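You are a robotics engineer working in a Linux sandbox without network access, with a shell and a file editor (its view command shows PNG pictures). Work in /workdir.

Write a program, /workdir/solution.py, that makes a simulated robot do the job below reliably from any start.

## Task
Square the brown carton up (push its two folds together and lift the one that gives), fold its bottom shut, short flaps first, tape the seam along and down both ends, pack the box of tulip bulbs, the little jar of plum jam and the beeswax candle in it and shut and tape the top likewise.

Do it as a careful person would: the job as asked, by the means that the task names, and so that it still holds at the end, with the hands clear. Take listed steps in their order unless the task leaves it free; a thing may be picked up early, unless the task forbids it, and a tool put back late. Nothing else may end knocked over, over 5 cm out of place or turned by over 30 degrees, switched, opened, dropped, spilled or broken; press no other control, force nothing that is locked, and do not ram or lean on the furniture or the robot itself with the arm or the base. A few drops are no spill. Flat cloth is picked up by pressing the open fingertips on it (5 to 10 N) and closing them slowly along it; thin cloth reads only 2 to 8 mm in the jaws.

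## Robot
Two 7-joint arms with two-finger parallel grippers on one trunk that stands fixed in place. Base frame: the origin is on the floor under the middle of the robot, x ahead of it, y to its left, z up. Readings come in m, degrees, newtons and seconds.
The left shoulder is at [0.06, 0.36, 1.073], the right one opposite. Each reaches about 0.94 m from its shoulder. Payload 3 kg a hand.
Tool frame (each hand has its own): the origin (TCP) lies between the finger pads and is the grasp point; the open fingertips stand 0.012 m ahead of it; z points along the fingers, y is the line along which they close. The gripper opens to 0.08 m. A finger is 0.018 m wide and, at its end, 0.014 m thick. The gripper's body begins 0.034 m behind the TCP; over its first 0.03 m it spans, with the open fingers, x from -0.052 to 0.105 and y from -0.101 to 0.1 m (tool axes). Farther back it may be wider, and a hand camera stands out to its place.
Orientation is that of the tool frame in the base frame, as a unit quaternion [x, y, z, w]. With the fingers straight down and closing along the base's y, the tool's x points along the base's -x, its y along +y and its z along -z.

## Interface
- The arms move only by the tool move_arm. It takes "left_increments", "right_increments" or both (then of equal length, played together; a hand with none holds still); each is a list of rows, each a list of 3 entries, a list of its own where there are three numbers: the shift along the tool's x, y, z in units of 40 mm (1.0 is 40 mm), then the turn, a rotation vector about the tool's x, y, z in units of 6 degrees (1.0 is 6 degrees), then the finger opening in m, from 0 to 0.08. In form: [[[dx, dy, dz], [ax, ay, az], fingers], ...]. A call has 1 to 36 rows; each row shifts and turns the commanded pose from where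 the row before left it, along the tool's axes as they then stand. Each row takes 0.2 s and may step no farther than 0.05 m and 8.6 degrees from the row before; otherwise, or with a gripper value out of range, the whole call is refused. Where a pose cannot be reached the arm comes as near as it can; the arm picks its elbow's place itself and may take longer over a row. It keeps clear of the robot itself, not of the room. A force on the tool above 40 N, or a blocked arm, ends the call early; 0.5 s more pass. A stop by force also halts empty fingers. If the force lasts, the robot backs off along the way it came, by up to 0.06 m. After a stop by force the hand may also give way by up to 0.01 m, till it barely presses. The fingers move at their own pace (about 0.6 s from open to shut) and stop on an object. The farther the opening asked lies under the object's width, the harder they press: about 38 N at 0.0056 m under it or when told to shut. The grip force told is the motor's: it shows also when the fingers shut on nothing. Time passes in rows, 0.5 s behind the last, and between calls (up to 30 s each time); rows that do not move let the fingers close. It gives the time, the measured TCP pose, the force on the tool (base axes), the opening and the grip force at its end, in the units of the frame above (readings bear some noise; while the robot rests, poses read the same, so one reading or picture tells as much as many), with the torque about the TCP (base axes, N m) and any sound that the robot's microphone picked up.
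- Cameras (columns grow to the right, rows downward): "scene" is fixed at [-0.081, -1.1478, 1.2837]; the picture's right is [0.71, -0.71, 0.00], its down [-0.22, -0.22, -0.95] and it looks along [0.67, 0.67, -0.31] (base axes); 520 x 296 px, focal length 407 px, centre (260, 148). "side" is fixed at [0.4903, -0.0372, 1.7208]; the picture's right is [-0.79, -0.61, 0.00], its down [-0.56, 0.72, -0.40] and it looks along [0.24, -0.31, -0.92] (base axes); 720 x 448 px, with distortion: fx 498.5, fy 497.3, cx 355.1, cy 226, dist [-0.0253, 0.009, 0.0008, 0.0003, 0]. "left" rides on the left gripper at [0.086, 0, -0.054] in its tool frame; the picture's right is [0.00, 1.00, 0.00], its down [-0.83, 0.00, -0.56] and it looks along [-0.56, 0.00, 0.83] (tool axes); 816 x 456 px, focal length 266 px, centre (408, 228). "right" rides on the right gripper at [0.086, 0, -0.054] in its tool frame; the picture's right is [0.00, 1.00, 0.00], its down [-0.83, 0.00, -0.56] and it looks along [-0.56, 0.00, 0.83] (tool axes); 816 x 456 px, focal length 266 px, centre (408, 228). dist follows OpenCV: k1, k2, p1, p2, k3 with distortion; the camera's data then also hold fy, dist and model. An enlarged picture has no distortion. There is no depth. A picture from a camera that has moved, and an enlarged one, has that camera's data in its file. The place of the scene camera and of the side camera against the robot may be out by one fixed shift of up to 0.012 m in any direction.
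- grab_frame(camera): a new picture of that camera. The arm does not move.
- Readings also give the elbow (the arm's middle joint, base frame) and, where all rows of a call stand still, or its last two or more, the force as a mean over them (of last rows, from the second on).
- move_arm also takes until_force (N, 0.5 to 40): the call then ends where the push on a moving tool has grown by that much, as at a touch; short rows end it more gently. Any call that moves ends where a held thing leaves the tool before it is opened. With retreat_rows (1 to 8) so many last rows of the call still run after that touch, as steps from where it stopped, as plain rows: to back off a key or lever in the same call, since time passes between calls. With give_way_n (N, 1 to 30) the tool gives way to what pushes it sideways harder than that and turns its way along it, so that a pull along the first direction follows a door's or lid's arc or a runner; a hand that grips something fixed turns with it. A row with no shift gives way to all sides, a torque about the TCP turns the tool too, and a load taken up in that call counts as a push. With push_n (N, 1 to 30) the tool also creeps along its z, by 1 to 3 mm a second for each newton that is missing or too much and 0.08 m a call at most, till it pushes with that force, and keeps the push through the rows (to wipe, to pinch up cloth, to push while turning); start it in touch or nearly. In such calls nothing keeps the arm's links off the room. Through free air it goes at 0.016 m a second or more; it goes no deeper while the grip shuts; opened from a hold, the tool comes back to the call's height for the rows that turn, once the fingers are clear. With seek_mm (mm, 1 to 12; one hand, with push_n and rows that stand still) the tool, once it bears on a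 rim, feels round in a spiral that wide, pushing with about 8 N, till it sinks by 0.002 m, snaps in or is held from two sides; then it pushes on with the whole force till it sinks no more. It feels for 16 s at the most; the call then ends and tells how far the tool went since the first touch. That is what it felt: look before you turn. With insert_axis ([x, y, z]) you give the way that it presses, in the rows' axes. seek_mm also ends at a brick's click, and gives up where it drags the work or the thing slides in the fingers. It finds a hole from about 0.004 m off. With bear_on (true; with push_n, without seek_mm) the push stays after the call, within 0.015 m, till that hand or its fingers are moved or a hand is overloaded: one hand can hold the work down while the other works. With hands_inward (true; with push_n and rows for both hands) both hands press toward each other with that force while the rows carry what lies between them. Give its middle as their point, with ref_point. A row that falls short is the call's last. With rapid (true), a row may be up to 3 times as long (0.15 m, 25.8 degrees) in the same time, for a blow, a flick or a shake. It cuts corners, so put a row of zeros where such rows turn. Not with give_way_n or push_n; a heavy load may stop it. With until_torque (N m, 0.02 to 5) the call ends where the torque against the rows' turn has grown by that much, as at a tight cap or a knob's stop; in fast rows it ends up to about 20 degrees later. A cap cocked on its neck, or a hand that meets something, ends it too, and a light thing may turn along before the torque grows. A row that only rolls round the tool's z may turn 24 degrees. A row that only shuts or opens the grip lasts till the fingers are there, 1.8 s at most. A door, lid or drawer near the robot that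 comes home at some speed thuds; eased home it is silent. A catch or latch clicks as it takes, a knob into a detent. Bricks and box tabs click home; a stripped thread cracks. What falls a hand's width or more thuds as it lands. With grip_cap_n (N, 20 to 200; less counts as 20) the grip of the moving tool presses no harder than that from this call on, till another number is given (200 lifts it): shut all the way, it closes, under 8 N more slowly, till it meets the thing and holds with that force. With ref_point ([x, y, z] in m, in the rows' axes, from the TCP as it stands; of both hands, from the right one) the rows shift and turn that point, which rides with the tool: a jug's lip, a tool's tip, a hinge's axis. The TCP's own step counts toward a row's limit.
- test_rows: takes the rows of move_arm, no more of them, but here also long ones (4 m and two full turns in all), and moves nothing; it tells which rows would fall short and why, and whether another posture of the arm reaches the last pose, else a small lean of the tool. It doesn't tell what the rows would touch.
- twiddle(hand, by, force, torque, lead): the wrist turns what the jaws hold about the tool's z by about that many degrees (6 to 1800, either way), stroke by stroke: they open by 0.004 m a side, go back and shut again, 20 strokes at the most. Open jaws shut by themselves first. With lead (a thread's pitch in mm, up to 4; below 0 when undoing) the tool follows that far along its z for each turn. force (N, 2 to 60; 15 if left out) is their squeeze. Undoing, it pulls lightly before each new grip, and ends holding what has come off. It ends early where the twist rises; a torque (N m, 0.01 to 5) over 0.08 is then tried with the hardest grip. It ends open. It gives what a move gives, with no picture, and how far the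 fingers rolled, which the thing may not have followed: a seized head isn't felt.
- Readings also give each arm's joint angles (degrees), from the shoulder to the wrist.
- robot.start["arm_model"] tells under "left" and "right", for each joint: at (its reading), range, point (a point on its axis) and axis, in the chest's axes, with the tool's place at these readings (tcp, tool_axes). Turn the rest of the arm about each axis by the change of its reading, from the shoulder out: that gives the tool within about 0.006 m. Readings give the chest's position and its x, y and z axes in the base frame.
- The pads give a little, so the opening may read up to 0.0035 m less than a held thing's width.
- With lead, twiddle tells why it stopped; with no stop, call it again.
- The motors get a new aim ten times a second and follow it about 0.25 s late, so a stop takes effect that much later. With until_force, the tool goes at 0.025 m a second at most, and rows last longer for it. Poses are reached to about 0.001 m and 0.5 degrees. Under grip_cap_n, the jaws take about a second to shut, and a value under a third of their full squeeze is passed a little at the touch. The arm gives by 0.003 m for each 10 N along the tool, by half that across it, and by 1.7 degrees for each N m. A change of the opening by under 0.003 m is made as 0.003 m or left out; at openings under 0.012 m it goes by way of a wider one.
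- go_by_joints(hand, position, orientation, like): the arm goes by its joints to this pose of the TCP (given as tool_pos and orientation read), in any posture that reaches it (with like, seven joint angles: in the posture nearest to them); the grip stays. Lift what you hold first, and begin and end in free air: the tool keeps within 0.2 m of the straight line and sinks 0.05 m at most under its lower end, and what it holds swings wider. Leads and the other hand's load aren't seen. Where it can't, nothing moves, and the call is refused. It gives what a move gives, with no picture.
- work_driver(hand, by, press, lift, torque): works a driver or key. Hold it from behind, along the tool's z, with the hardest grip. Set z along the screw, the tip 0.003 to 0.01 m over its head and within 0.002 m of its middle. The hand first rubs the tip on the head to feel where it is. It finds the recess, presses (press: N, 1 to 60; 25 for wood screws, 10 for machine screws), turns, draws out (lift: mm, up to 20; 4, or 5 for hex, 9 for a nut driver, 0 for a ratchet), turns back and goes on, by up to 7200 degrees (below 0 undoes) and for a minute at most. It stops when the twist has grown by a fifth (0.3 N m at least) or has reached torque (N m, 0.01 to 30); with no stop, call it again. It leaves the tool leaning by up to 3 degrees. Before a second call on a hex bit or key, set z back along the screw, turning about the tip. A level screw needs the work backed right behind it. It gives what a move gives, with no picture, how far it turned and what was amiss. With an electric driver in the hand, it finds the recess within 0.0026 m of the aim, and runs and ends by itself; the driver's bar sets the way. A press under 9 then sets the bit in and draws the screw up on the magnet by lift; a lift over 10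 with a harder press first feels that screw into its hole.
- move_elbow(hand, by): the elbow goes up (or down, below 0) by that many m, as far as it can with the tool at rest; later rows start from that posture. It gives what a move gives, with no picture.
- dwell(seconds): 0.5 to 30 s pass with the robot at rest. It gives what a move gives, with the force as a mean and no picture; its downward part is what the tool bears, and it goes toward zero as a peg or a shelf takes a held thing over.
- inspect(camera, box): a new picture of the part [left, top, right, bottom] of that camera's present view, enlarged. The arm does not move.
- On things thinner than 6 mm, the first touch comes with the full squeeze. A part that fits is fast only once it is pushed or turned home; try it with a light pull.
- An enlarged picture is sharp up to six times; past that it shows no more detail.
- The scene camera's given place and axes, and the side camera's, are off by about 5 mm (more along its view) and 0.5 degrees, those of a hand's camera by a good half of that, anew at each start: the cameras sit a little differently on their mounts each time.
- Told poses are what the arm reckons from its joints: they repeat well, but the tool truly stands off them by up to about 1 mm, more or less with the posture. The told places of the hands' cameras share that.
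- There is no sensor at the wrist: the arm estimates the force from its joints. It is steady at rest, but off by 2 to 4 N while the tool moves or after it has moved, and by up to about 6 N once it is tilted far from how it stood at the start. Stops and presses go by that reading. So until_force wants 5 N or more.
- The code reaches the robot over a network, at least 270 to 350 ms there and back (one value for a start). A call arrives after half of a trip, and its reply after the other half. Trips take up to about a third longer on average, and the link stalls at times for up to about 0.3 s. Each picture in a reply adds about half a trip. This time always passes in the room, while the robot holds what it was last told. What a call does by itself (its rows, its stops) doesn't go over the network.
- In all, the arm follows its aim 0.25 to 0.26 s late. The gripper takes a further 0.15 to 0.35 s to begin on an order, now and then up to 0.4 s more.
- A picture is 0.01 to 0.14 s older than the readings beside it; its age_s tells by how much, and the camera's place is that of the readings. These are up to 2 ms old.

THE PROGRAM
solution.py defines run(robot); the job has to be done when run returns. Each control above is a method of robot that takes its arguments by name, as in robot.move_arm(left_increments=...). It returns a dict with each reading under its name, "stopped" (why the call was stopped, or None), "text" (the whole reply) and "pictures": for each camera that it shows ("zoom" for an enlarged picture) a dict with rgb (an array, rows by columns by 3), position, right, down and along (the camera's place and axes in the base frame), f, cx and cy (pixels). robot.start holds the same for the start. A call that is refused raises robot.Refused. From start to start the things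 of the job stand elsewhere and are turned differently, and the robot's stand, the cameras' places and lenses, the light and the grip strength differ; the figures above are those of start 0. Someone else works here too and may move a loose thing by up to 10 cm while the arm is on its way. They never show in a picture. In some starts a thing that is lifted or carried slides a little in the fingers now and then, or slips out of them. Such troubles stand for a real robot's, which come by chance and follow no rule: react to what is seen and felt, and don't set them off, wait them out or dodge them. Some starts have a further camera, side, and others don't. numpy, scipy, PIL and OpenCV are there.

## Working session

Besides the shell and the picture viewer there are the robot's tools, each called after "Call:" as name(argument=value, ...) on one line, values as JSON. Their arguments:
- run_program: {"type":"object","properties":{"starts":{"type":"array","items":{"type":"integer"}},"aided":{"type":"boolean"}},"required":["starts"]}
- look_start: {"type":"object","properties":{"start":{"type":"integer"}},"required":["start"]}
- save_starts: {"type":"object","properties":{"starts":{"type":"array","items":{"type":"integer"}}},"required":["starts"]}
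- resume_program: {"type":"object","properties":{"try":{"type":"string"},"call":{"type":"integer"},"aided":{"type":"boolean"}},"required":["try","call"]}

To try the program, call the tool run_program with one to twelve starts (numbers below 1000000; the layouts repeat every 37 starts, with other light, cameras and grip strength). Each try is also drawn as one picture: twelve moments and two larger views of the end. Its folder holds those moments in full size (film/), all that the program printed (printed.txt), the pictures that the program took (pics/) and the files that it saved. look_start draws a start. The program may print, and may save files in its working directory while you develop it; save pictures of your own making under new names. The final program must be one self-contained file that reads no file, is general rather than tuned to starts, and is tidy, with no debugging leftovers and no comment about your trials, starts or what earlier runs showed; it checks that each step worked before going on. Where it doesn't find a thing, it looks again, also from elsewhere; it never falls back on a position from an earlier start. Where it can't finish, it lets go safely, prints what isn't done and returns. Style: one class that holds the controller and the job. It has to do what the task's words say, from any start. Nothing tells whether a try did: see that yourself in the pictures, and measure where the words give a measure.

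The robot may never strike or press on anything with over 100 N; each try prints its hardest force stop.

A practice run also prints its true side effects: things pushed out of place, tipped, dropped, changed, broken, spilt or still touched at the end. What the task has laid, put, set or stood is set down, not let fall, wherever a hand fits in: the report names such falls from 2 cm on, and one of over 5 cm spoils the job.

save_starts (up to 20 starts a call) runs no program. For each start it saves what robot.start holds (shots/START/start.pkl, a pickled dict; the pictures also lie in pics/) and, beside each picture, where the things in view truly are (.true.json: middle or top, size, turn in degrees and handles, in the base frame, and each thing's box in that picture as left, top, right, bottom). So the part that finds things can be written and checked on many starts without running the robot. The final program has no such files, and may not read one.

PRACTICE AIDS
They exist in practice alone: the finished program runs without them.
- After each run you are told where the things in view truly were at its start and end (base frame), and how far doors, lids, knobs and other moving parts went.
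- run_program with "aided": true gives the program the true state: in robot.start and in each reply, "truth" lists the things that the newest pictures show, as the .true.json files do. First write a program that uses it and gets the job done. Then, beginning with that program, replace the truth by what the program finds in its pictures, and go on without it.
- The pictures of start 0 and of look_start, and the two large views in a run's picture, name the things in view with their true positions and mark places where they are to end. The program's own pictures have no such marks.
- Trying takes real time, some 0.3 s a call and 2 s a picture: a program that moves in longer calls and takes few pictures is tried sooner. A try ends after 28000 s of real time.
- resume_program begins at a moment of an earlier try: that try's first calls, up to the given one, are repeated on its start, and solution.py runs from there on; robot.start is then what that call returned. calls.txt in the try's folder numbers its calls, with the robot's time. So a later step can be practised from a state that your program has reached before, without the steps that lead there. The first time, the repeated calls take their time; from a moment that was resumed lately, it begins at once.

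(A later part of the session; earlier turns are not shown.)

Call:
run_program(starts=[125,135,112,121,100,147], aided=true)

```text
start 125: the program ran to its end; ended at 200 s after 71 calls; force stops 0; side effects: none; picture: runs/120_start125/film.png
truly, at the start (base frame, m): brown carton middle [0.69, -0.23, 0.772], turned -90.0 degrees; box of tulip bulbs middle [0.638, 0.021, 0.791], turned 17.0 degrees; brown carton inside top [0.648, -0.23, 0.843], turned -90.0 degrees; little jar of plum jam middle [0.69, -0.545, 0.804], turned -90.0 degrees; beeswax candle middle [0.73, -0.05, 0.797], turned -90.0 degrees; brown carton back bottom flap middle [0.607, -0.37, 0.781], turned to 0.0 degrees (shut 90.0, open 0.0); brown carton front bottom flap middle [0.607, -0.23, 0.772], turned to 0.0 degrees (shut 90.0, open 0.0); brown carton left bottom flap middle [0.611, -0.2, 0.778], turned to 0.0 degrees (shut 90.0, open 0.0); brown carton back wall middle [0.69, -0.37, 0.781], turned to 178.0 degrees (shut 90.0, open 0.0); brown carton left wall middle [0.69, -0.2, 0.778], turned to 2.0 degrees (shut 90.0, open 0.0); brown carton back top flap middle [0.774, -0.37, 0.781], turned to 0.0 degrees (shut 90.0, open 0.0); checked napkin middle [0.969, 0.066, 0.807], its own corners [[1.05, -0.029, 0.783], [0.895, 0.105, 0.775], [1.008, 0.147, 0.775], [1.03, 0.123, 0.775]], 23% lying open; brown carton front top flap middle [0.774, -0.23, 0.772], turned to 0.0 degrees (shut 90.0, open 0.0); brown carton left top flap middle [0.77, -0.2, 0.778], turned to 0.0 degrees (shut 90.0, open 0.0)
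truly, at the end (base frame, m): brown carton middle [0.682, -0.121, 0.772], turned -91.0 degrees; box of tulip bulbs middle [0.59, -0.544, 0.791], turned 0.0 degrees; brown carton inside top [0.64, -0.12, 0.843], turned -91.0 degrees; little jar of plum jam middle [0.69, -0.545, 0.804], turned -90.0 degrees; beeswax candle middle [0.779, -0.545, 0.797], turned -165.0 degrees; brown carton right bottom flap middle [0.6, -0.222, 0.843], turned to -0.0 degrees (shut 90.0, open 0.0); brown carton right wall middle [0.68, -0.223, 0.844], turned to 89.2 degrees (shut 90.0, open 0.0); brown carton back bottom flap middle [0.598, -0.121, 0.915], turned to 0.0 degrees (shut 90.0, open 0.0); teal tape gun middle [0.731, -0.675, 0.799], turned 0.0 degrees; brown carton right top flap middle [0.76, -0.224, 0.843], turned to -0.0 degrees (shut 90.0, open 0.0); brown carton back wall middle [0.682, -0.122, 0.915], turned to 90.8 degrees (shut 90.0, open 0.0); brown carton left bottom flap middle [0.603, -0.019, 0.844], turned to 0.0 degrees (shut 90.0, open 0.0)
truly, parts that move: brown carton back bottom flap turns from 90 (shut) to 0 (open) degrees: 0 at the start, 0 to 0 on the way, 0 at the end; brown carton front bottom flap turns from 90 (shut) to 0 (open) degrees: 0 at the start, 0 to 0 on the way, 0 at the end; brown carton left bottom flap turns from 90 (shut) to 0 (open) degrees: 0 at the start, 0 to 0 on the way, 0 at the end; brown carton back wall turns from 90 (shut) to 0 (open) degrees: 178 at the start, 45 to 178 on the way, 90.8 at the end; brown carton left wall turns from 90 (shut) to 0 (open) degrees: 2 at the start, 2 to 135 on the way, 89.2 at the end; brown carton back top flap turns from 90 (shut) to 0 (open) degrees: 0 at the start, 0 to 0 on the way,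 0 at the end; brown carton front top flap turns from 90 (shut) to 0 (open) degrees: 0 at the start, 0 to 0 on the way, 0 at the end; brown carton left top flap turns from 90 (shut) to 0 (open) degrees: 0 at the start, 0 to 0 on the way, 0 at the end

start 135: the program ran to its end; ended at 199 s after 71 calls; force stops 0; side effects: none; picture: runs/120_start135/film.png
truly, at the start (base frame, m): brown carton middle [0.69, -0.23, 0.772], turned -90.0 degrees; box of tulip bulbs middle [0.602, 0.012, 0.791], turned 100.0 degrees; brown carton inside top [0.648, -0.23, 0.843], turned -90.0 degrees; little jar of plum jam middle [0.69, -0.545, 0.804], turned -90.0 degrees; beeswax candle middle [0.73, -0.05, 0.797], turned -90.0 degrees; brown carton back bottom flap middle [0.607, -0.37, 0.781], turned to 0.0 degrees (shut 90.0, open 0.0); brown carton right bottom flap middle [0.611, -0.4, 0.774], turned to -0.0 degrees (shut 90.0, open 0.0); brown carton left bottom flap middle [0.611, -0.2, 0.778], turned to 0.0 degrees (shut 90.0, open 0.0); brown carton left wall middle [0.69, -0.2, 0.778], turned to 2.0 degrees (shut 90.0, open 0.0); brown carton front bottom flap middle [0.607, -0.23, 0.772], turned to 0.0 degrees (shut 90.0, open 0.0); brown carton left top flap middle [0.77, -0.2, 0.778], turned to 0.0 degrees (shut 90.0, open 0.0); brown carton back wall middle [0.69, -0.37, 0.781], turned to 178.0 degrees (shut 90.0, open 0.0); brown carton front top flap middle [0.774, -0.23, 0.772], turned to 0.0 degrees (shut 90.0, open 0.0); checked napkin middle [0.969, 0.066, 0.807], its own corners [[1.05, -0.029, 0.783], [0.895, 0.105, 0.775], [1.008, 0.147, 0.775], [1.03, 0.123, 0.775]], 23% lying open
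truly, at the end (base frame, m): brown carton middle [0.679, -0.123, 0.772], turned -90.0 degrees; box of tulip bulbs middle [0.59, -0.55, 0.791], turned 45.0 degrees; brown carton inside top [0.636, -0.123, 0.843], turned -90.0 degrees; little jar of plum jam middle [0.69, -0.545, 0.804], turned -90.0 degrees; beeswax candle middle [0.79, -0.545, 0.797], turned -165.0 degrees; brown carton right bottom flap middle [0.598, -0.225, 0.843], turned to -0.0 degrees (shut 90.0, open 0.0); brown carton right wall middle [0.678, -0.226, 0.844], turned to 89.1 degrees (shut 90.0, open 0.0); brown carton back bottom flap middle [0.595, -0.125, 0.915], turned to 0.0 degrees (shut 90.0, open 0.0); teal tape gun middle [0.731, -0.675, 0.799], turned 0.0 degrees; brown carton right top flap middle [0.758, -0.226, 0.843], turned to -0.0 degrees (shut 90.0, open 0.0); brown carton back wall middle [0.679, -0.125, 0.915], turned to 90.9 degrees (shut 90.0, open 0.0); brown carton left bottom flap middle [0.599, -0.022, 0.844], turned to 0.0 degrees (shut 90.0, open 0.0)
truly, parts that move: brown carton back bottom flap turns from 90 (shut) to 0 (open) degrees: 0 at the start, 0 to 0 on the way, 0 at the end; brown carton right bottom flap turns from 90 (shut) to 0 (open) degrees: -0 at the start, -0 to -0 on the way, -0 at the end; brown carton left bottom flap turns from 90 (shut) to 0 (open) degrees: 0 at the start, 0 to 0 on the way, 0 at the end; brown carton left wall turns from 90 (shut) to 0 (open) degrees: 2 at the start, 2 to 135 on the way, 89.1 at the end; brown carton front bottom flap turns from 90 (shut) to 0 (open) degrees: 0 at the start, 0 to 0 on the way, 0 at the end; brown carton left top flap turns from 90 (shut) to 0 (open) degrees: 0 at the start, 0 to 0 on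 the way, 0 at the end; brown carton back wall turns from 90 (shut) to 0 (open) degrees: 178 at the start, 45 to 178 on the way, 90.9 at the end; brown carton front top flap turns from 90 (shut) to 0 (open) degrees: 0 at the start, 0 to 0 on the way, 0 at the end

start 112: the program ran to its end; ended at 229 s after 85 calls; force stops 0; side effects: none; picture: runs/120_start112/film.png
truly, at the start (base frame, m): brown carton middle [0.708, -0.217, 0.772], turned -102.0 degrees; box of tulip bulbs middle [0.594, -0.022, 0.791], turned 125.0 degrees; brown carton inside top [0.667, -0.208, 0.843], turned -102.0 degrees; little jar of plum jam middle [0.716, -0.522, 0.804], turned -94.0 degrees; beeswax candle middle [0.737, -0.052, 0.797], turned -83.0 degrees; brown carton back bottom flap middle [0.597, -0.336, 0.781], turned to 0.0 degrees (shut 90.0, open 0.0); brown carton back wall middle [0.679, -0.353, 0.781], turned to 178.0 degrees (shut 90.0, open 0.0); brown carton front bottom flap middle [0.626, -0.199, 0.772], turned to 0.0 degrees (shut 90.0, open 0.0); brown carton left bottom flap middle [0.636, -0.171, 0.778], turned to 0.0 degrees (shut 90.0, open 0.0); brown carton back top flap middle [0.761, -0.371, 0.781], turned to 0.0 degrees (shut 90.0, open 0.0); brown carton left wall middle [0.714, -0.187, 0.778], turned to 2.0 degrees (shut 90.0, open 0.0)
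truly, at the end (base frame, m): brown carton middle [0.678, -0.116, 0.772], turned -90.0 degrees; box of tulip bulbs middle [0.61, -0.515, 0.791], turned 0.0 degrees; brown carton inside top [0.636, -0.116, 0.843], turned -90.0 degrees; little jar of plum jam middle [0.716, -0.522, 0.804], turned -94.0 degrees; beeswax candle middle [0.8, -0.557, 0.797], turned -68.0 degrees; brown carton right bottom flap middle [0.597, -0.219, 0.843], turned to 0.0 degrees (shut 90.0, open 0.0); brown carton right wall middle [0.677, -0.22, 0.844], turned to 88.3 degrees (shut 90.0, open 0.0); brown carton back bottom flap middle [0.594, -0.12, 0.915], turned to 0.0 degrees (shut 90.0, open 0.0); brown carton right top flap middle [0.757, -0.221, 0.843], turned to -0.0 degrees (shut 90.0, open 0.0); brown carton back wall middle [0.678, -0.12, 0.915], turned to 91.7 degrees (shut 90.0, open 0.0); brown carton left bottom flap middle [0.599, -0.016, 0.844], turned to 0.0 degrees (shut 90.0, open 0.0)
truly, parts that move: brown carton back bottom flap turns from 90 (shut) to 0 (open) degrees: 0 at the start, 0 to 0 on the way, 0 at the end; brown carton back wall turns from 90 (shut) to 0 (open) degrees: 178 at the start, 45 to 178 on the way, 91.7 at the end; brown carton front bottom flap turns from 90 (shut) to 0 (open) degrees: 0 at the start, 0 to 0 on the way, 0 at the end; brown carton left bottom flap turns from 90 (shut) to 0 (open) degrees: 0 at the start, 0 to 0 on the way, 0 at the end; brown carton back top flap turns from 90 (shut) to 0 (open) degrees: 0 at the start, 0 to 0 on the way, 0 at the end; brown carton left wall turns from 90 (shut) to 0 (open) degrees: 2 at the start, 2 to 135 on the way, 88.3 at the end; brown carton left top flap turns from 90 (shut) to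 0 (open) degrees: 0 at the start, 0 to 0 on the way, 0 at the end; brown carton right bottom flap turns from 90 (shut) to 0 (open) degrees: -0 at the start, -0 to -0 on the way, 0 at the end

start 121: the program ran to its end; ended at 220 s after 80 calls; force stops 0; side effects: none; picture: runs/120_start121/film.png
truly, at the start (base frame, m): brown carton middle [0.728, -0.247, 0.772], turned -77.0 degrees; box of tulip bulbs middle [0.627, -0.031, 0.791], turned -49.0 degrees; brown carton inside top [0.687, -0.257, 0.843], turned -77.0 degrees; little jar of plum jam middle [0.653, -0.547, 0.804], turned -86.0 degrees; beeswax candle middle [0.737, -0.074, 0.797], turned -105.0 degrees; brown carton front bottom flap middle [0.646, -0.266, 0.772], turned to 0.0 degrees (shut 90.0, open 0.0); brown carton left bottom flap middle [0.643, -0.236, 0.778], turned to 0.0 degrees (shut 90.0, open 0.0); brown carton back bottom flap middle [0.678, -0.403, 0.781], turned to 0.0 degrees (shut 90.0, open 0.0); brown carton left wall middle [0.721, -0.218, 0.778], turned to 2.0 degrees (shut 90.0, open 0.0); brown carton right bottom flap middle [0.689, -0.431, 0.774], turned to -0.0 degrees (shut 90.0, open 0.0); brown carton left top flap middle [0.799, -0.2, 0.778], turned to 0.0 degrees (shut 90.0, open 0.0); brown carton front top flap middle [0.81, -0.228, 0.772], turned to 0.0 degrees (shut 90.0, open 0.0); brown carton back wall middle [0.76, -0.384, 0.781], turned to 178.0 degrees (shut 90.0, open 0.0)
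truly, at the end (base frame, m): brown carton middle [0.674, -0.119, 0.772], turned -89.0 degrees; box of tulip bulbs middle [0.571, -0.593, 0.791], turned 90.0 degrees; brown carton inside top [0.632, -0.119, 0.843], turned -89.0 degrees; little jar of plum jam middle [0.653, -0.547, 0.804], turned -86.0 degrees; beeswax candle middle [0.8, -0.535, 0.797], turned -135.0 degrees; brown carton right bottom flap middle [0.596, -0.223, 0.843], turned to -0.0 degrees (shut 90.0, open 0.0); brown carton right wall middle [0.675, -0.222, 0.844], turned to 88.7 degrees (shut 90.0, open 0.0); brown carton back bottom flap middle [0.59, -0.122, 0.915], turned to 0.0 degrees (shut 90.0, open 0.0); brown carton back wall middle [0.674, -0.121, 0.915], turned to 91.3 degrees (shut 90.0, open 0.0); brown carton right top flap middle [0.755, -0.221, 0.843], turned to -0.0 degrees (shut 90.0, open 0.0); teal tape gun middle [0.76, -0.657, 0.799], turned -1.0 degrees; brown carton left bottom flap middle [0.593, -0.019, 0.844], turned to 0.0 degrees (shut 90.0, open 0.0)
truly, parts that move: brown carton front bottom flap turns from 90 (shut) to 0 (open) degrees: 0 at the start, 0 to 0 on the way, 0 at the end; brown carton left bottom flap turns from 90 (shut) to 0 (open) degrees: 0 at the start, 0 to 0 on the way, 0 at the end; brown carton back bottom flap turns from 90 (shut) to 0 (open) degrees: 0 at the start, 0 to 0 on the way, 0 at the end; brown carton left wall turns from 90 (shut) to 0 (open) degrees: 2 at the start, 2 to 135 on the way, 88.7 at the end; brown carton right bottom flap turns from 90 (shut) to 0 (open) degrees: -0 at the start, -0 to -0 on the way, -0 at the end; brown carton left top flap turns from 90 (shut) to 0 (open) degrees: 0 at the start, 0 to 0 on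 the way, 0 at the end; brown carton front top flap turns from 90 (shut) to 0 (open) degrees: 0 at the start, 0 to 0 on the way, 0 at the end; brown carton back wall turns from 90 (shut) to 0 (open) degrees: 178 at the start, 45 to 178 on the way, 91.3 at the end

start 100: the program ran to its end; ended at 248 s after 90 calls; force stops 0; side effects: none; picture: runs/120_start100/film.png
truly, at the start (base frame, m): brown carton middle [0.64, -0.315, 0.772], turned -2.0 degrees; box of tulip bulbs middle [0.632, -0.01, 0.791], turned 91.0 degrees; brown carton inside top [0.638, -0.357, 0.843], turned -2.0 degrees; little jar of plum jam middle [0.68, -0.536, 0.804], turned -79.0 degrees; beeswax candle middle [0.73, -0.073, 0.797], turned -80.0 degrees; brown carton left bottom flap middle [0.606, -0.394, 0.778], turned to 0.0 degrees (shut 90.0, open 0.0); brown carton front bottom flap middle [0.636, -0.399, 0.772], turned to 0.0 degrees (shut 90.0, open 0.0); brown carton left wall middle [0.609, -0.314, 0.778], turned to 2.0 degrees (shut 90.0, open 0.0); brown carton left top flap middle [0.613, -0.234, 0.778], turned to 0.0 degrees (shut 90.0, open 0.0); brown carton front top flap middle [0.643, -0.232, 0.772], turned to 0.0 degrees (shut 90.0, open 0.0)
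truly, at the end (base frame, m): brown carton middle [0.676, -0.118, 0.772], turned -90.0 degrees; box of tulip bulbs middle [0.789, -0.531, 0.791], turned 45.0 degrees; brown carton inside top [0.634, -0.118, 0.843], turned -90.0 degrees; little jar of plum jam middle [0.68, -0.536, 0.804], turned -79.0 degrees; beeswax candle middle [0.589, -0.529, 0.797], turned 115.0 degrees; brown carton right bottom flap middle [0.595, -0.221, 0.843], turned to -0.1 degrees (shut 90.0, open 0.0); brown carton right wall middle [0.675, -0.221, 0.844], turned to 89.4 degrees (shut 90.0, open 0.0); brown carton back bottom flap middle [0.592, -0.119, 0.915], turned to 0.5 degrees (shut 90.0, open 0.0); brown carton right top flap middle [0.755, -0.221, 0.843], turned to -0.0 degrees (shut 90.0, open 0.0); teal tape gun middle [0.744, -0.679, 0.799], turned 6.0 degrees; brown carton back wall middle [0.676, -0.12, 0.915], turned to 90.6 degrees (shut 90.0, open 0.0); brown carton left bottom flap middle [0.596, -0.017, 0.844], turned to 0.0 degrees (shut 90.0, open 0.0)
truly, parts that move: brown carton left bottom flap turns from 90 (shut) to 0 (open) degrees: 0 at the start, 0 to 0 on the way, 0 at the end; brown carton front bottom flap turns from 90 (shut) to 0 (open) degrees: 0 at the start, 0 to 0.1 on the way, 0.1 at the end; brown carton left wall turns from 90 (shut) to 0 (open) degrees: 2 at the start, 2 to 135 on the way, 89.4 at the end; brown carton left top flap turns from 90 (shut) to 0 (open) degrees: 0 at the start, 0 to 0.5 on the way, 0.4 at the end; brown carton front top flap turns from 90 (shut) to 0 (open) degrees: 0 at the start, 0 to 0 on the way, 0 at the end; brown carton back bottom flap turns from 90 (shut) to 0 (open) degrees: 0 at the start, 0 to 0.6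 on the way, 0.5 at the end; brown carton right bottom flap turns from 90 (shut) to 0 (open) degrees: -0 at the start, -0.1 to -0 on the way, -0.1 at the end; brown carton back wall turns from 90 (shut) to 0 (open) degrees: 178 at the start, 45 to 178 on the way, 90.6 at the end

start 147: the program ran to its end; ended at 301 s after 101 calls; force stops 0; side effects: none; picture: runs/120_start147/film.png
truly, at the start (base frame, m): brown carton middle [0.641, -0.25, 0.772], turned -89.0 degrees; box of tulip bulbs middle [0.622, -0.013, 0.791], turned -66.0 degrees; brown carton inside top [0.598, -0.25, 0.843], turned -89.0 degrees; little jar of plum jam middle [0.688, -0.534, 0.804], turned -117.0 degrees; beeswax candle middle [0.72, -0.045, 0.797], turned -97.0 degrees; brown carton back bottom flap middle [0.559, -0.391, 0.781], turned to 0.0 degrees (shut 90.0, open 0.0); brown carton right bottom flap middle [0.563, -0.421, 0.774], turned to -0.0 degrees (shut 90.0, open 0.0); brown carton left bottom flap middle [0.56, -0.221, 0.778], turned to 0.0 degrees (shut 90.0, open 0.0); brown carton back wall middle [0.643, -0.39, 0.781], turned to 178.0 degrees (shut 90.0, open 0.0); brown carton right wall middle [0.643, -0.42, 0.774], turned to 2.0 degrees (shut 90.0, open 0.0); brown carton left wall middle [0.64, -0.22, 0.778], turned to 2.0 degrees (shut 90.0, open 0.0); brown carton front bottom flap middle [0.557, -0.251, 0.772], turned to 0.0 degrees (shut 90.0, open 0.0); brown carton left top flap middle [0.72, -0.218, 0.778], turned to 0.0 degrees (shut 90.0, open 0.0); brown carton back top flap middle [0.726, -0.388, 0.781], turned to 0.0 degrees (shut 90.0, open 0.0); brown carton front top flap middle [0.724, -0.249, 0.772], turned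 to 0.0 degrees (shut 90.0, open 0.0)
truly, at the end (base frame, m): brown carton middle [0.68, -0.114, 0.772], turned -91.0 degrees; box of tulip bulbs middle [0.6, -0.602, 0.791], turned 90.0 degrees; brown carton inside top [0.638, -0.113, 0.843], turned -91.0 degrees; little jar of plum jam middle [0.688, -0.534, 0.804], turned -117.0 degrees; beeswax candle middle [0.801, -0.537, 0.797], turned -81.0 degrees; brown carton right bottom flap middle [0.598, -0.215, 0.843], turned to -0.0 degrees (shut 90.0, open 0.0); brown carton right wall middle [0.678, -0.216, 0.844], turned to 89.8 degrees (shut 90.0, open 0.0); brown carton back bottom flap middle [0.596, -0.113, 0.915], turned to 0.0 degrees (shut 90.0, open 0.0); light swift arm middle [0.602, -0.475, 0.679], turned -90.0 degrees; teal tape gun middle [0.756, -0.667, 0.799], turned 0.0 degrees; brown carton left bottom flap middle [0.601, -0.011, 0.844], turned to 0.0 degrees (shut 90.0, open 0.0); brown carton right top flap middle [0.758, -0.217, 0.843], turned to -0.0 degrees (shut 90.0, open 0.0); brown carton back wall middle [0.68, -0.114, 0.915], turned to 90.2 degrees (shut 90.0, open 0.0)
truly, parts that move: brown carton back bottom flap turns from 90 (shut) to 0 (open) degrees: 0 at the start, 0 to 0 on the way, 0 at the end; brown carton right bottom flap turns from 90 (shut) to 0 (open) degrees: -0 at the start, -0 to -0 on the way, -0 at the end; brown carton left bottom flap turns from 90 (shut) to 0 (open) degrees: 0 at the start, 0 to 0 on the way, 0 at the end; brown carton back wall turns from 90 (shut) to 0 (open) degrees: 178 at the start, 45 to 178 on the way, 90.2 at the end; brown carton right wall turns from 90 (shut) to 0 (open) degrees: 2 at the start, 2 to 135 on the way, 89.8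 at the end; brown carton left wall turns from 90 (shut) to 0 (open) degrees: 2 at the start, 2 to 135 on the way, 89.8 at the end; brown carton front bottom flap turns from 90 (shut) to 0 (open) degrees: 0 at the start, 0 to 0 on the way, 0 at the end; brown carton left top flap turns from 90 (shut) to 0 (open) degrees: 0 at the start, 0 to 0 on the way, 0 at the end
Trying to square the carton up: the carton is not where it was seen
```

```bash
cd /workdir && cp tmp/final_4.py solution.py; cat > sq <<'E'
#!/bin/bash
for r in /workdir/runs/$1*; do echo "$(basename $r) $(grep "bend_square" $r/log.txt | grep -v "t-1\|>rise" | sed -n '4,9p' | sed -E 's/.*\|R p\([^)]*\) (F\([^)]*\)) (g[0-9.]*)( STOP row [0-9]* \(right hand\): the [a-z]*)?.* (w[-0-9?]*) b.*/\1\2\3 \4;/; s/ \(right hand\): the//' | tr '\n' ' ') end $(grep 'SEE carton' $r/log.txt | tail -1 | grep -o ' w[0-9]* ')"; done
E
chmod +x sq; ./sq 120
```

```text
120_start100 F(-1 -6 4)g13.8 w33; F(-1 -2 2)g18.6 w45; F(0 -4 1)g22.9 w59; F(-4 -6 10)g25.4 w75; F(0 2 15)g25.0 w107; #80 t224 square_up>bend_square |L p(674 78 837) F(0 -0 2) g0.0 STOP row 3 held thing left the tool; the commanded pose is now the >> (676 -106 772) y-90.0 t0 w107 b[0 -0 0 0]  end  w89 
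120_start112 F(1 -2 2)g14.6 w32; F(1 1 -0)g18.5 w44; F(1 1 -0)g23.0 w58; F(-1 -2 6)g25.6 w74; F(1 0 1)g23.8 STOP row 6 held w82; F(-2 1 20)g26.0 w102;  end  w88 
120_start121 F(-2 -7 4)g14.7 w33; F(-2 -2 -1)g18.5 w45; F(-1 -1 0)g23.1 w59; F(-5 -4 8)g23.5 w74; F(0 2 13)g25.6 w108; #71 t199 square_up>bend_square |L p(672 85 1035) F(2 1 0) g0.0 >> (675 -108 772) y-89.0 t0 w108 b[0 -0 0 0]  end  w89 
120_start125 F(-2 -4 1)g15.6 w33; F(-1 -2 -1)g19.4 w40; F(0 -8 2)g26.4 w49; F(1 -3 4)g25.0 w76; F(-1 1 9)g24.2 w109; #61 t177 square_up>bend_square |L p(681 72 835) F(-1 0 0) g0.0 STOP row 3 held thing left the tool; the commanded pose is now the >> (681 -112 772) y-91.0 t0 w109 b[0 -0 0 0]  end  w88 
120_start135 F(-0 -4 0)g16.5 w32; F(0 -5 -2)g20.5 w40; F(-0 -10 1)g27.7 w47; F(-1 -4 5)g25.7 w75; F(0 1 11)g25.4 w108; #61 t176 square_up>bend_square |L p(677 77 1035) F(0 0 1) g0.0 STOP row 8 held thing left the tool; the commanded pose is now the >> (678 -111 772) y-90.0 t0 w108 b[0 -0 0 0]  end  w89 
120_start147 F(0 -5 4)g14.8 w32; F(1 -2 -1)g18.7 w44; F(-0 -4 1)g23.2 w58; F(-2 -6 16)g16.6 w76; F(-0 -1 16)g25.7 w98; #61 t186 square_up>bend_square |L p(680 72 1035) F(-2 -1 -0) g0.0 >> (678 -104 772) y-91.0 t0 w98 b[0 -0 0 0]  end  w90 
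```

```bash
cd /workdir && ls && ls src tmp | head -100 && cat fl && ./fl 120_start147 | head -100
```

```text
build.py
craft.py
e1.py
fl
k1.py
k2.py
k3.py
kin.py
lc
lg
lib0.py
mont.py
packopt.py
pics
po2.py
po3.py
po4.py
refresh.py
runs
shots
sm
solution.py
sq
src
src_before_wiring
start0
tapepics.py
tmp
truth.py
vis
viz.py
src:
a_head.py
a_sight.py
a_start.py
b_motion.py
c_vision.py
d_job.py
z_dev.py

tmp:
a.png
a.txt
b.txt
d_job_0.py
d_job_1.py
final_1.py
final_2.py
final_3.py
final_4.py
kin.py
links.py
log.txt
looks.jsonl
m.png
m1.png
m2.png
m3.png
p.py
pics.py
press.py
rect.py
room.txt
solution_078.py
src_094
src_105
src_108
src_113
sub.py
t.py
t1.py
t2.py
t3.py
tails.py
v.png
v5.png
v52.png
y_once.py
y_probe_drop.py
y_probe_old.py
y_probe_recover.py
y_probe_tape.py
y_probe_tip.py
#!/bin/bash
# fl rundir-prefix [B] [max]: context of first failures
cd /workdir; for d in $(ls -d runs/$1*); do echo "== $d $(grep '^===' $d/log.txt | tail -1) G:$(grep -o ' G[0-9]* ' $d/log.txt | sort | uniq -c | sort -rn | head -1 | awk '{print $2}')"; grep -v '   err' $d/log.txt | sed 's/ >> .*//;s/approached as far as the arm can: //;s/ (1 is at the shoulder)//;s/h([-0-9 ]*)//;s/; the commanded pose is now th//' | grep -E -m${3:-3} -B${2:-1} 'FAILED|JUMP|MOVED|GOBY' | cut -c1-${4:-220}; done
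== runs/120_start147 === end 100 G:G18
SEE carton False best0 q0.13 L5118 (674 -190) -90.6 w69 [] ERR(-1.9 -18.5) 0.2 w6.3 [] BAD cpu0.7
FAILED (see printed) [-7.0, 23.6, 30.1, 100.3, 21.6, 50.5, -83.2] [-15.2, 19.8, 3.4, 103.2, 48.1, 76.1, -32.3]
```

```bash
cd /workdir && cat sq; cat lc; ls runs/120_start147; cat runs/120_start147/printed.txt | head -30; grep -v '   err' runs/120_start147/log.txt | sed 's/ >> .*//' | cut -c1-200 | head -90
```

```text
#!/bin/bash
for r in /workdir/runs/$1*; do echo "$(basename $r) $(grep "bend_square" $r/log.txt | grep -v "t-1\|>rise" | sed -n '4,9p' | sed -E 's/.*\|R p\([^)]*\) (F\([^)]*\)) (g[0-9.]*)( STOP row [0-9]* \(right hand\): the [a-z]*)?.* (w[-0-9?]*) b.*/\1\2\3 \4;/; s/ \(right hand\): the//' | tr '\n' ' ') end $(grep 'SEE carton' $r/log.txt | tail -1 | grep -o ' w[0-9]* ')"; done
#!/bin/bash
# lc [run-glob|-] [from-regex] [max lines] [width]: compact log
cd /workdir; if [ -z "$1" ] || [ "$1" = "-" ]; then ds=$(ls -d runs/* | tail -1); else ds=$(ls -d runs/$1); fi
for d in $ds; do echo $d $(date +%H:%M); sed -n "/${2:-.}/,\$p" $d/log.txt | grep -v '   err\| t-1 ' | sed 's/ >> .*//;s/approached as far as the arm can: //;s/ (1 is at the shoulder)//;s/h([-0-9 ]*)//;s/(right hand): the //;s/; the commanded pose.*TXT/ /;s/; the commanded pose[a-z ]*//;s/ cpu.*//;s/force on the tool changed by as much as was asked[a-z; ]*/touch /' | head -${3:-60} | cut -c1-${4:-170}; done
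calls.txt
film
film.png
log.txt
looks.jsonl
pics
printed.txt
solution.py
stage0.txt
stage1.txt
stage2.txt
Trying to square the carton up: the carton is not where it was seen
=== stage 0 find the things call 0 real 0
#1 t2 travel>swing |L p(550 -30 1099) F(1 -0 -2) g79.9 |R p(550 -520 1100) F(0 -0 2) g79.9
#2 t-1 calibrate>calibrate
SEE mount left [ 1.  -3.2 -2.6]
#3 t-1 calibrate>calibrate
SEE mount right [-1.1  0.2  1.4]
#4 t-1 attempt>survey
#5 t-1 attempt>survey
SEE tape gun (757 -665) -0.5 tip0 e0.34 t0.49 ERR(1.2 1.6) -0.5 tilt0 z29 cpu18.9
SEE box of tulip bulbs (622 -11) 113.1 tip0 e0.50 t0.37 ERR(0.3 2.5) -0.9 tilt0 z21 cpu2.6
SEE beeswax candle (719 -42) 0.0 tip0 e0.62 t0.53 ERR(-1.3 2.7) -0.0 tilt0 z27 cpu1.6
SEE jar of plum jam (688 -532) 0.0 tip0 e0.39 t0.38 ERR(-0.1 2.3) -0.0 tilt0 z34 cpu4.2
SEE carton True best0 q0.46 L6170 (641 -318) -89.3 w1 [] ERR(-1.0 2.0) -0.1 w-1.4 [] cpu1.0
#6 t38 travel>swing |L p(450 300 1101) F(-0 -1 -1) g79.9
=== stage 1 clear the work area call 6 real 116
#7 t42 travel>swing |R p(622 -8 926) F(0 -1 -0) g79.9
#8 t-1 find_thing>fit_near
SEE box of tulip bulbs (621 -12) 114.0 tip0 e0.59 t0.44 ERR(-1.2 1.2) -0.0 tilt0 z21 cpu1.2
#9 t46 pick>reach_for |R p(621 -11 844) F(1 0 2) g79.9
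#10 t-1 still_there>fit_near
SEE box of tulip bulbs (622 -12) 114.0 tip0 e0.61 t0.50 ERR(-0.3 0.7) 0.0 tilt0 z21 cpu1.8
#11 t51 pick>reach_for |R p(620 -10 804) F(1 0 3) g79.9
#12 t53 pick>grip |R p(620 -10 804) F(1 0 3) g51.1
#13 t55 put_aside>pick |R p(620 -11 889) F(-1 0 -2) g51.1 HELD(1 -0 14)t0 G18 T(0.11 -0.08 -0.13)
#14 t67 travel>swing |R p(607 -589 887) F(2 1 -1) g51.1 HELD(-1 0 13)t0 G18 T(0.11 0.14 -0.17)
#15 t68 travel>swing |R p(599 -603 887) F(2 1 0) g51.1 HELD(-1 -0 12)t0 G19 T(0.06 0.08 -0.07)
#16 t70 stand_down>set_down |R p(600 -601 834) F(0 0 1) g51.1 HELD(-2 0 13)t0 G18 T(-0.11 0.08 -0.27)
#17 t73 stand_down>set_down |R p(600 -603 804) F(1 1 2) g51.1 STOP row 9 (right hand): the force on the tool changed by as much as was asked; the  HELD(-1 -0 13)t0 G18 T(0.18 -0.01 -0.13)
#18 t74 set_down>grip |R p(600 -603 804) F(1 1 2) g65.2
#19 t76 stand_down>rise |R p(600 -602 950) F(1 0 -0) g65.2
#20 t-1 find_thing>fit_near
SEE box of tulip bulbs (600 -601) 90.3 tip0 e0.58 t0.37 ERR(-0.3 1.1) 0.3 tilt0 z21 cpu1.0
#21 t86 travel>swing |R p(720 -41 935) F(0 -1 0) g79.9
#22 t-1 find_thing>fit_near
SEE beeswax candle (720 -44) 0.0 tip0 e0.52 t0.73 ERR(0.0 1.3) -0.0 tilt0 z27 cpu0.5
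#23 t88 pick>reach_for |R p(719 -42 856) F(0 1 -0) g79.9
#24 t-1 still_there>fit_near
SEE beeswax candle (720 -44) 0.0 tip0 e0.53 t0.62 ERR(-0.1 1.2) -0.0 tilt0 z27 cpu0.7
#25 t92 pick>reach_for |R p(719 -42 816) F(-1 0 1) g79.9
#26 t95 pick>grip |R p(719 -42 816) F(-1 0 1) g47.7
#27 t96 put_aside>pick |R p(718 -42 901) F(0 1 -2) g47.7 HELD(0 0 19)t0 G20 T(0.13 -0.09 -0.03)
#28 t105 travel>swing |R p(799 -533 900) F(1 -0 -0) g47.7 HELD(0 1 19)t0 G21 T(0.01 -0.19 0.00)
#29 t107 stand_down>set_down |R p(799 -534 846) F(-0 1 -0) g47.7 HELD(0 1 20)t0 G21 T(0.09 -0.05 -0.31)
#30 t110 stand_down>set_down |R p(799 -534 816) F(1 -0 1) g47.7 STOP row 9 (right hand): the force on the tool changed by as much as was asked; the  HELD(0 2 19)t0 G21 T(0.13 -0.16 -0.35)
#31 t111 set_down>grip |R p(799 -534 816) F(1 -0 1) g61.7
#32 t113 stand_down>rise |R p(798 -534 949) F(1 -0 0) g61.7
#33 t-1 find_thing>fit_near
SEE beeswax candle (800 -536) 315.0 tip0 e0.54 t0.69 ERR(-0.9 0.9) 0.0 tilt0 z27 cpu0.5
=== stage 2 square the carton up call 33 real 224
#34 t119 travel>swing |R p(639 -317 932) F(0 -0 0) g79.7
#35 t-1 approach>find_carton
SEE carton True best0 q0.32 L3383 (641 -318) -89.0 w3 [] ERR(-0.5 2.0) 0.3 w0.5 [] cpu0.2
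#36 t122 square_up>lay_flat |R p(640 -318 801) F(-0 0 1) g79.7
#37 t124 square_up>lay_flat |R p(640 -318 796) F(-8 0 23) g79.6
#38 t128 square_up>lay_flat |R p(676 -183 796) F(-2 -7 19) g79.9
#39 t130 square_up>lay_flat |R p(673 -180 912) F(0 1 1) g79.7
#40 t132 lay_flat>rise |R p(673 -181 1010) F(1 0 0) g79.7
#41 t-1 lay_flat>find_carton
SEE carton True best1 q0.35 L2988 (677 -194) -89.6 w3 [] ERR(-0.4 0.9) 0.4 w0.8 [] cpu0.1
#42 t137 travel>swing |L p(676 4 903) F(-1 0 1) g0.0 |R p(678 -393 908) F(0 0 1) g0.0
#43 t-1 approach>find_carton
#44 t-1 approach>find_carton
SEE carton True best0 q0.35 L4149 (677 -194) -90.3 w3 [] ERR(0.0 1.0) -0.3 w0.8 [] cpu0.3
#45 t142 square_up>push_folds |L p(678 4 795) F(1 -2 -2) g0.0 |R p(676 -393 800) F(0 2 2) g0.0
#46 t145 square_up>push_folds |L p(679 -15 783) F(-0 10 2) g0.0 |R p(676 -373 789) F(0 -9 0) g0.0
#47 t149 square_up>push_folds |L p(680 -16 783) F(0 21 5) g0.0 |R p(677 -368 822) F(0 -21 3) g0.0
#48 t155 square_up>push_folds |L p(679 -7 785) F(-1 7 0) g0.0 |R p(677 -246 926) F(-2 -8 15) g0.0
#49 t158 square_up>push_folds |R p(676 -359 871) F(1 1 2) g0.0
#50 t160 bend_square>rise |R p(675 -359 970) F(-0 1 -0) g0.0
#51 t164 travel>swing |R p(675 -380 986) F(0 0 1) g21.1
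#52 t-1 bend_square>find_carton
SEE carton True best0 q0.36 L2496 (674 -196) -89.9 w34 [] ERR(-2.3 -1.4) 0.4 w1.0 [] cpu0.4
#53 t168 square_up>bend_square |R p(675 -360 860) F(1 -0 1) g25.9
#54 t169 square_up>bend_square |R p(676 -341 855) F(0 -2 1) g25.9
#55 t170 bend_square>grip |R p(675 -342 855) F(0 -2 1) g14.6
#56 t172 square_up>bend_square |R p(676 -336 854) F(0 -5 4) g14.8
#57 t174 square_up>bend_square |R p(675 -317 878) F(1 -2 -1) g18.7
#58 t176 square_up>bend_square |R p(675 -291 897) F(-0 -4 1) g23.2
#59 t178 square_up>bend_square |R p(676 -262 915) F(-2 -6 16) g16.6
#60 t182 square_up>bend_square |L p(679 33 786) F(2 -0 1) g0.0 |R p(677 -185 919) F(-0 -1 16) g25.7
#61 t186 square_up>bend_square |L p(680 72 1035) F(-2 -1 -0) g0.0
#62 t189 square_up>bend_square |R p(678 -143 908) F(1 8 22) g26.5
#63 t192 square_up>bend_square |R p(675 -294 922) F(0 0 1) g23.6
#64 t194 square_up>bend_square |R p(675 -353 1031) F(0 0 1) g23.6
#65 t-1 bend_square>find_carton
#66 t-1 bend_square>find_carton
SEE carton False best0 q0.13 L5118 (674 -190) -90.6 w69 [] ERR(-1.9 -18.5) 0.2 w6.3 [] BAD cpu0.7
FAILED (see printed) [-7.0, 23.6, 30.1, 100.3, 21.6, 50.5, -83.2] [-15.2, 19.8, 3.4, 103.2, 48.1, 76.1, -32.3]
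#67 t-1 attempt>let_go
#68 t200 let_go>grip |R p(675 -353 1031) F(0 -0 1) g23.6
```

```bash
cd /workdir && wc -l src/*.py && grep -n "    def " src/d_job.py
```

```text
   166 src/a_head.py
   260 src/a_sight.py
    24 src/a_start.py
   199 src/b_motion.py
   195 src/c_vision.py
   832 src/d_job.py
   116 src/z_dev.py
  1792 total
4:    def blocks(self, name):
9:    def clearance(self, points, *skipped):
15:    def grasp_pose(self, name, foot, yaw, pitch=0, depth=0.0, gap=OPEN):
21:    def ease(self, name, pose):
29:    def best_grasp(self, name, foot, yaw, pitches, depth):
35:    def reach_for(self, name, pose):
37:        def over(height):
49:    def pick(self, name, pitches=(0,), depth=0.0):
51:        def pose(foot, yaw):
72:    def set_down(self, pose):
81:    def check_hold(self):
85:    def stand_down(self, name, foot, yaw, pitch=0, depth=0.0):
94:    def hand_on(self, name):
101:    def free_spot(self, name, pitch, depth):
123:    def put_aside(self, name):
127:    def make_room(self):
136:    def gun_is_ready(self):
139:    def make_gun_ready(self):
147:    def recover_gun(self):
161:    def feel_down(self, pose):
167:    def hub(self, foot, yaw):
170:    def astride_roll(self, twist, lean, foot, yaw):
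176:    def on_end(twist, foot, yaw):
179:    def drag_gun(self):
181:        def over_roll(toward, lean, camera, foot, yaw):
185:        def way(toward, lean, camera):
199:    def tip_gun(self, grasp):
201:        def leant(yaw):
216:    def flip_gun(self, grasp):
218:        def laying(angle):
233:    def a(self):
237:    def n(self):
240:    def approach(self, ways):
249:    def lay_flat(self):
251:        def hands(part, height):
275:    def push_folds(self, extra):
277:        def finger(fold, out, lean, height):
281:        def hands(angle, squeeze, height=0.0):
300:    def corner_pose(self, angle, press):
309:    def bend_square(self):
339:    def square_up(self):
352:    def clamp_pose(point, inward, toward, tilt, gap):
358:    def carry(self, clamp, lift, squeeze, count=19):
360:        def hands(part, press, height=0.0):
376:    def check_clamp(self):
383:    def stand_bottom_up(self):
385:        def clamp(side, part, squeeze):
397:    def turn_over(self):
399:        def clamp(side, part, squeeze):
408:    def stands(self, yaw, rim):
414:    def view_carton(self, bent=True):
421:    def check_flaps(self, flaps, least, most=135):
427:    def in_place(self, leeway=1):
430:    def put_straight(self):
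432:        def clamp(side, part, squeeze):
443:    def swing_round(self):
445:        def pinch(part, gap, height=0.0):
464:    def flap_frame(self, flap, angle):
470:    def on_flap(self, flap, angle, side, rotation, radius, clear=0.0):
479:    def both_fingers(self, flap, angle, side, lean, clear=0.0, radius=0.056, gap=0.04, roll=0):
485:    def sweep(self, flaps, pose, last):
487:        def hands(angle, clear=0.0, height=0.0):
499:    def fold_bottom_shorts(self):
501:        def pose(flap, angle, clear):
510:    def spread_top(self):
517:    def fold_top_shorts(self):
518:        def pose(flap, angle, clear):
525:    def hold_shorts(self):
527:        def pose(along, height, roll):
532:        def on_edge(angle, height=0.0):
540:    def folding(self, flap, angle, clear=0.0, height=0.0):
553:    def fold_longs(self):
555:        def fold(hand, flap):
571:    def hold_longs(self):
573:        def across(angle, height=0.0):
584:    def check_shut(self, hand):
593:    def gun_pose(self, along, height, lean):
598:    def roll(self, *points, **options):
603:    def press_roller(self, start, way, lean, force):
605:        def load():
622:    def steepest(self, side, leans):
630:    def start_tape(self, clear):
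640:    def end_tape(self, clear, height):
659:    def lay_tape(self):
661:        def beside_seam(height):
684:    def take_gun(self):
693:    def gun_way(self, lean):
698:    def leave_carton(self):
708:    def taped(self):
718:    def tape(self):
726:    def return_gun(self):
736:    def pack(self, name):
739:        def inside(height):
762:    def stow(self, name):
768:    def steps(self):
787:    def let_go(self):
807:    def attempt(self, name, step):
822:    def work(self):
```

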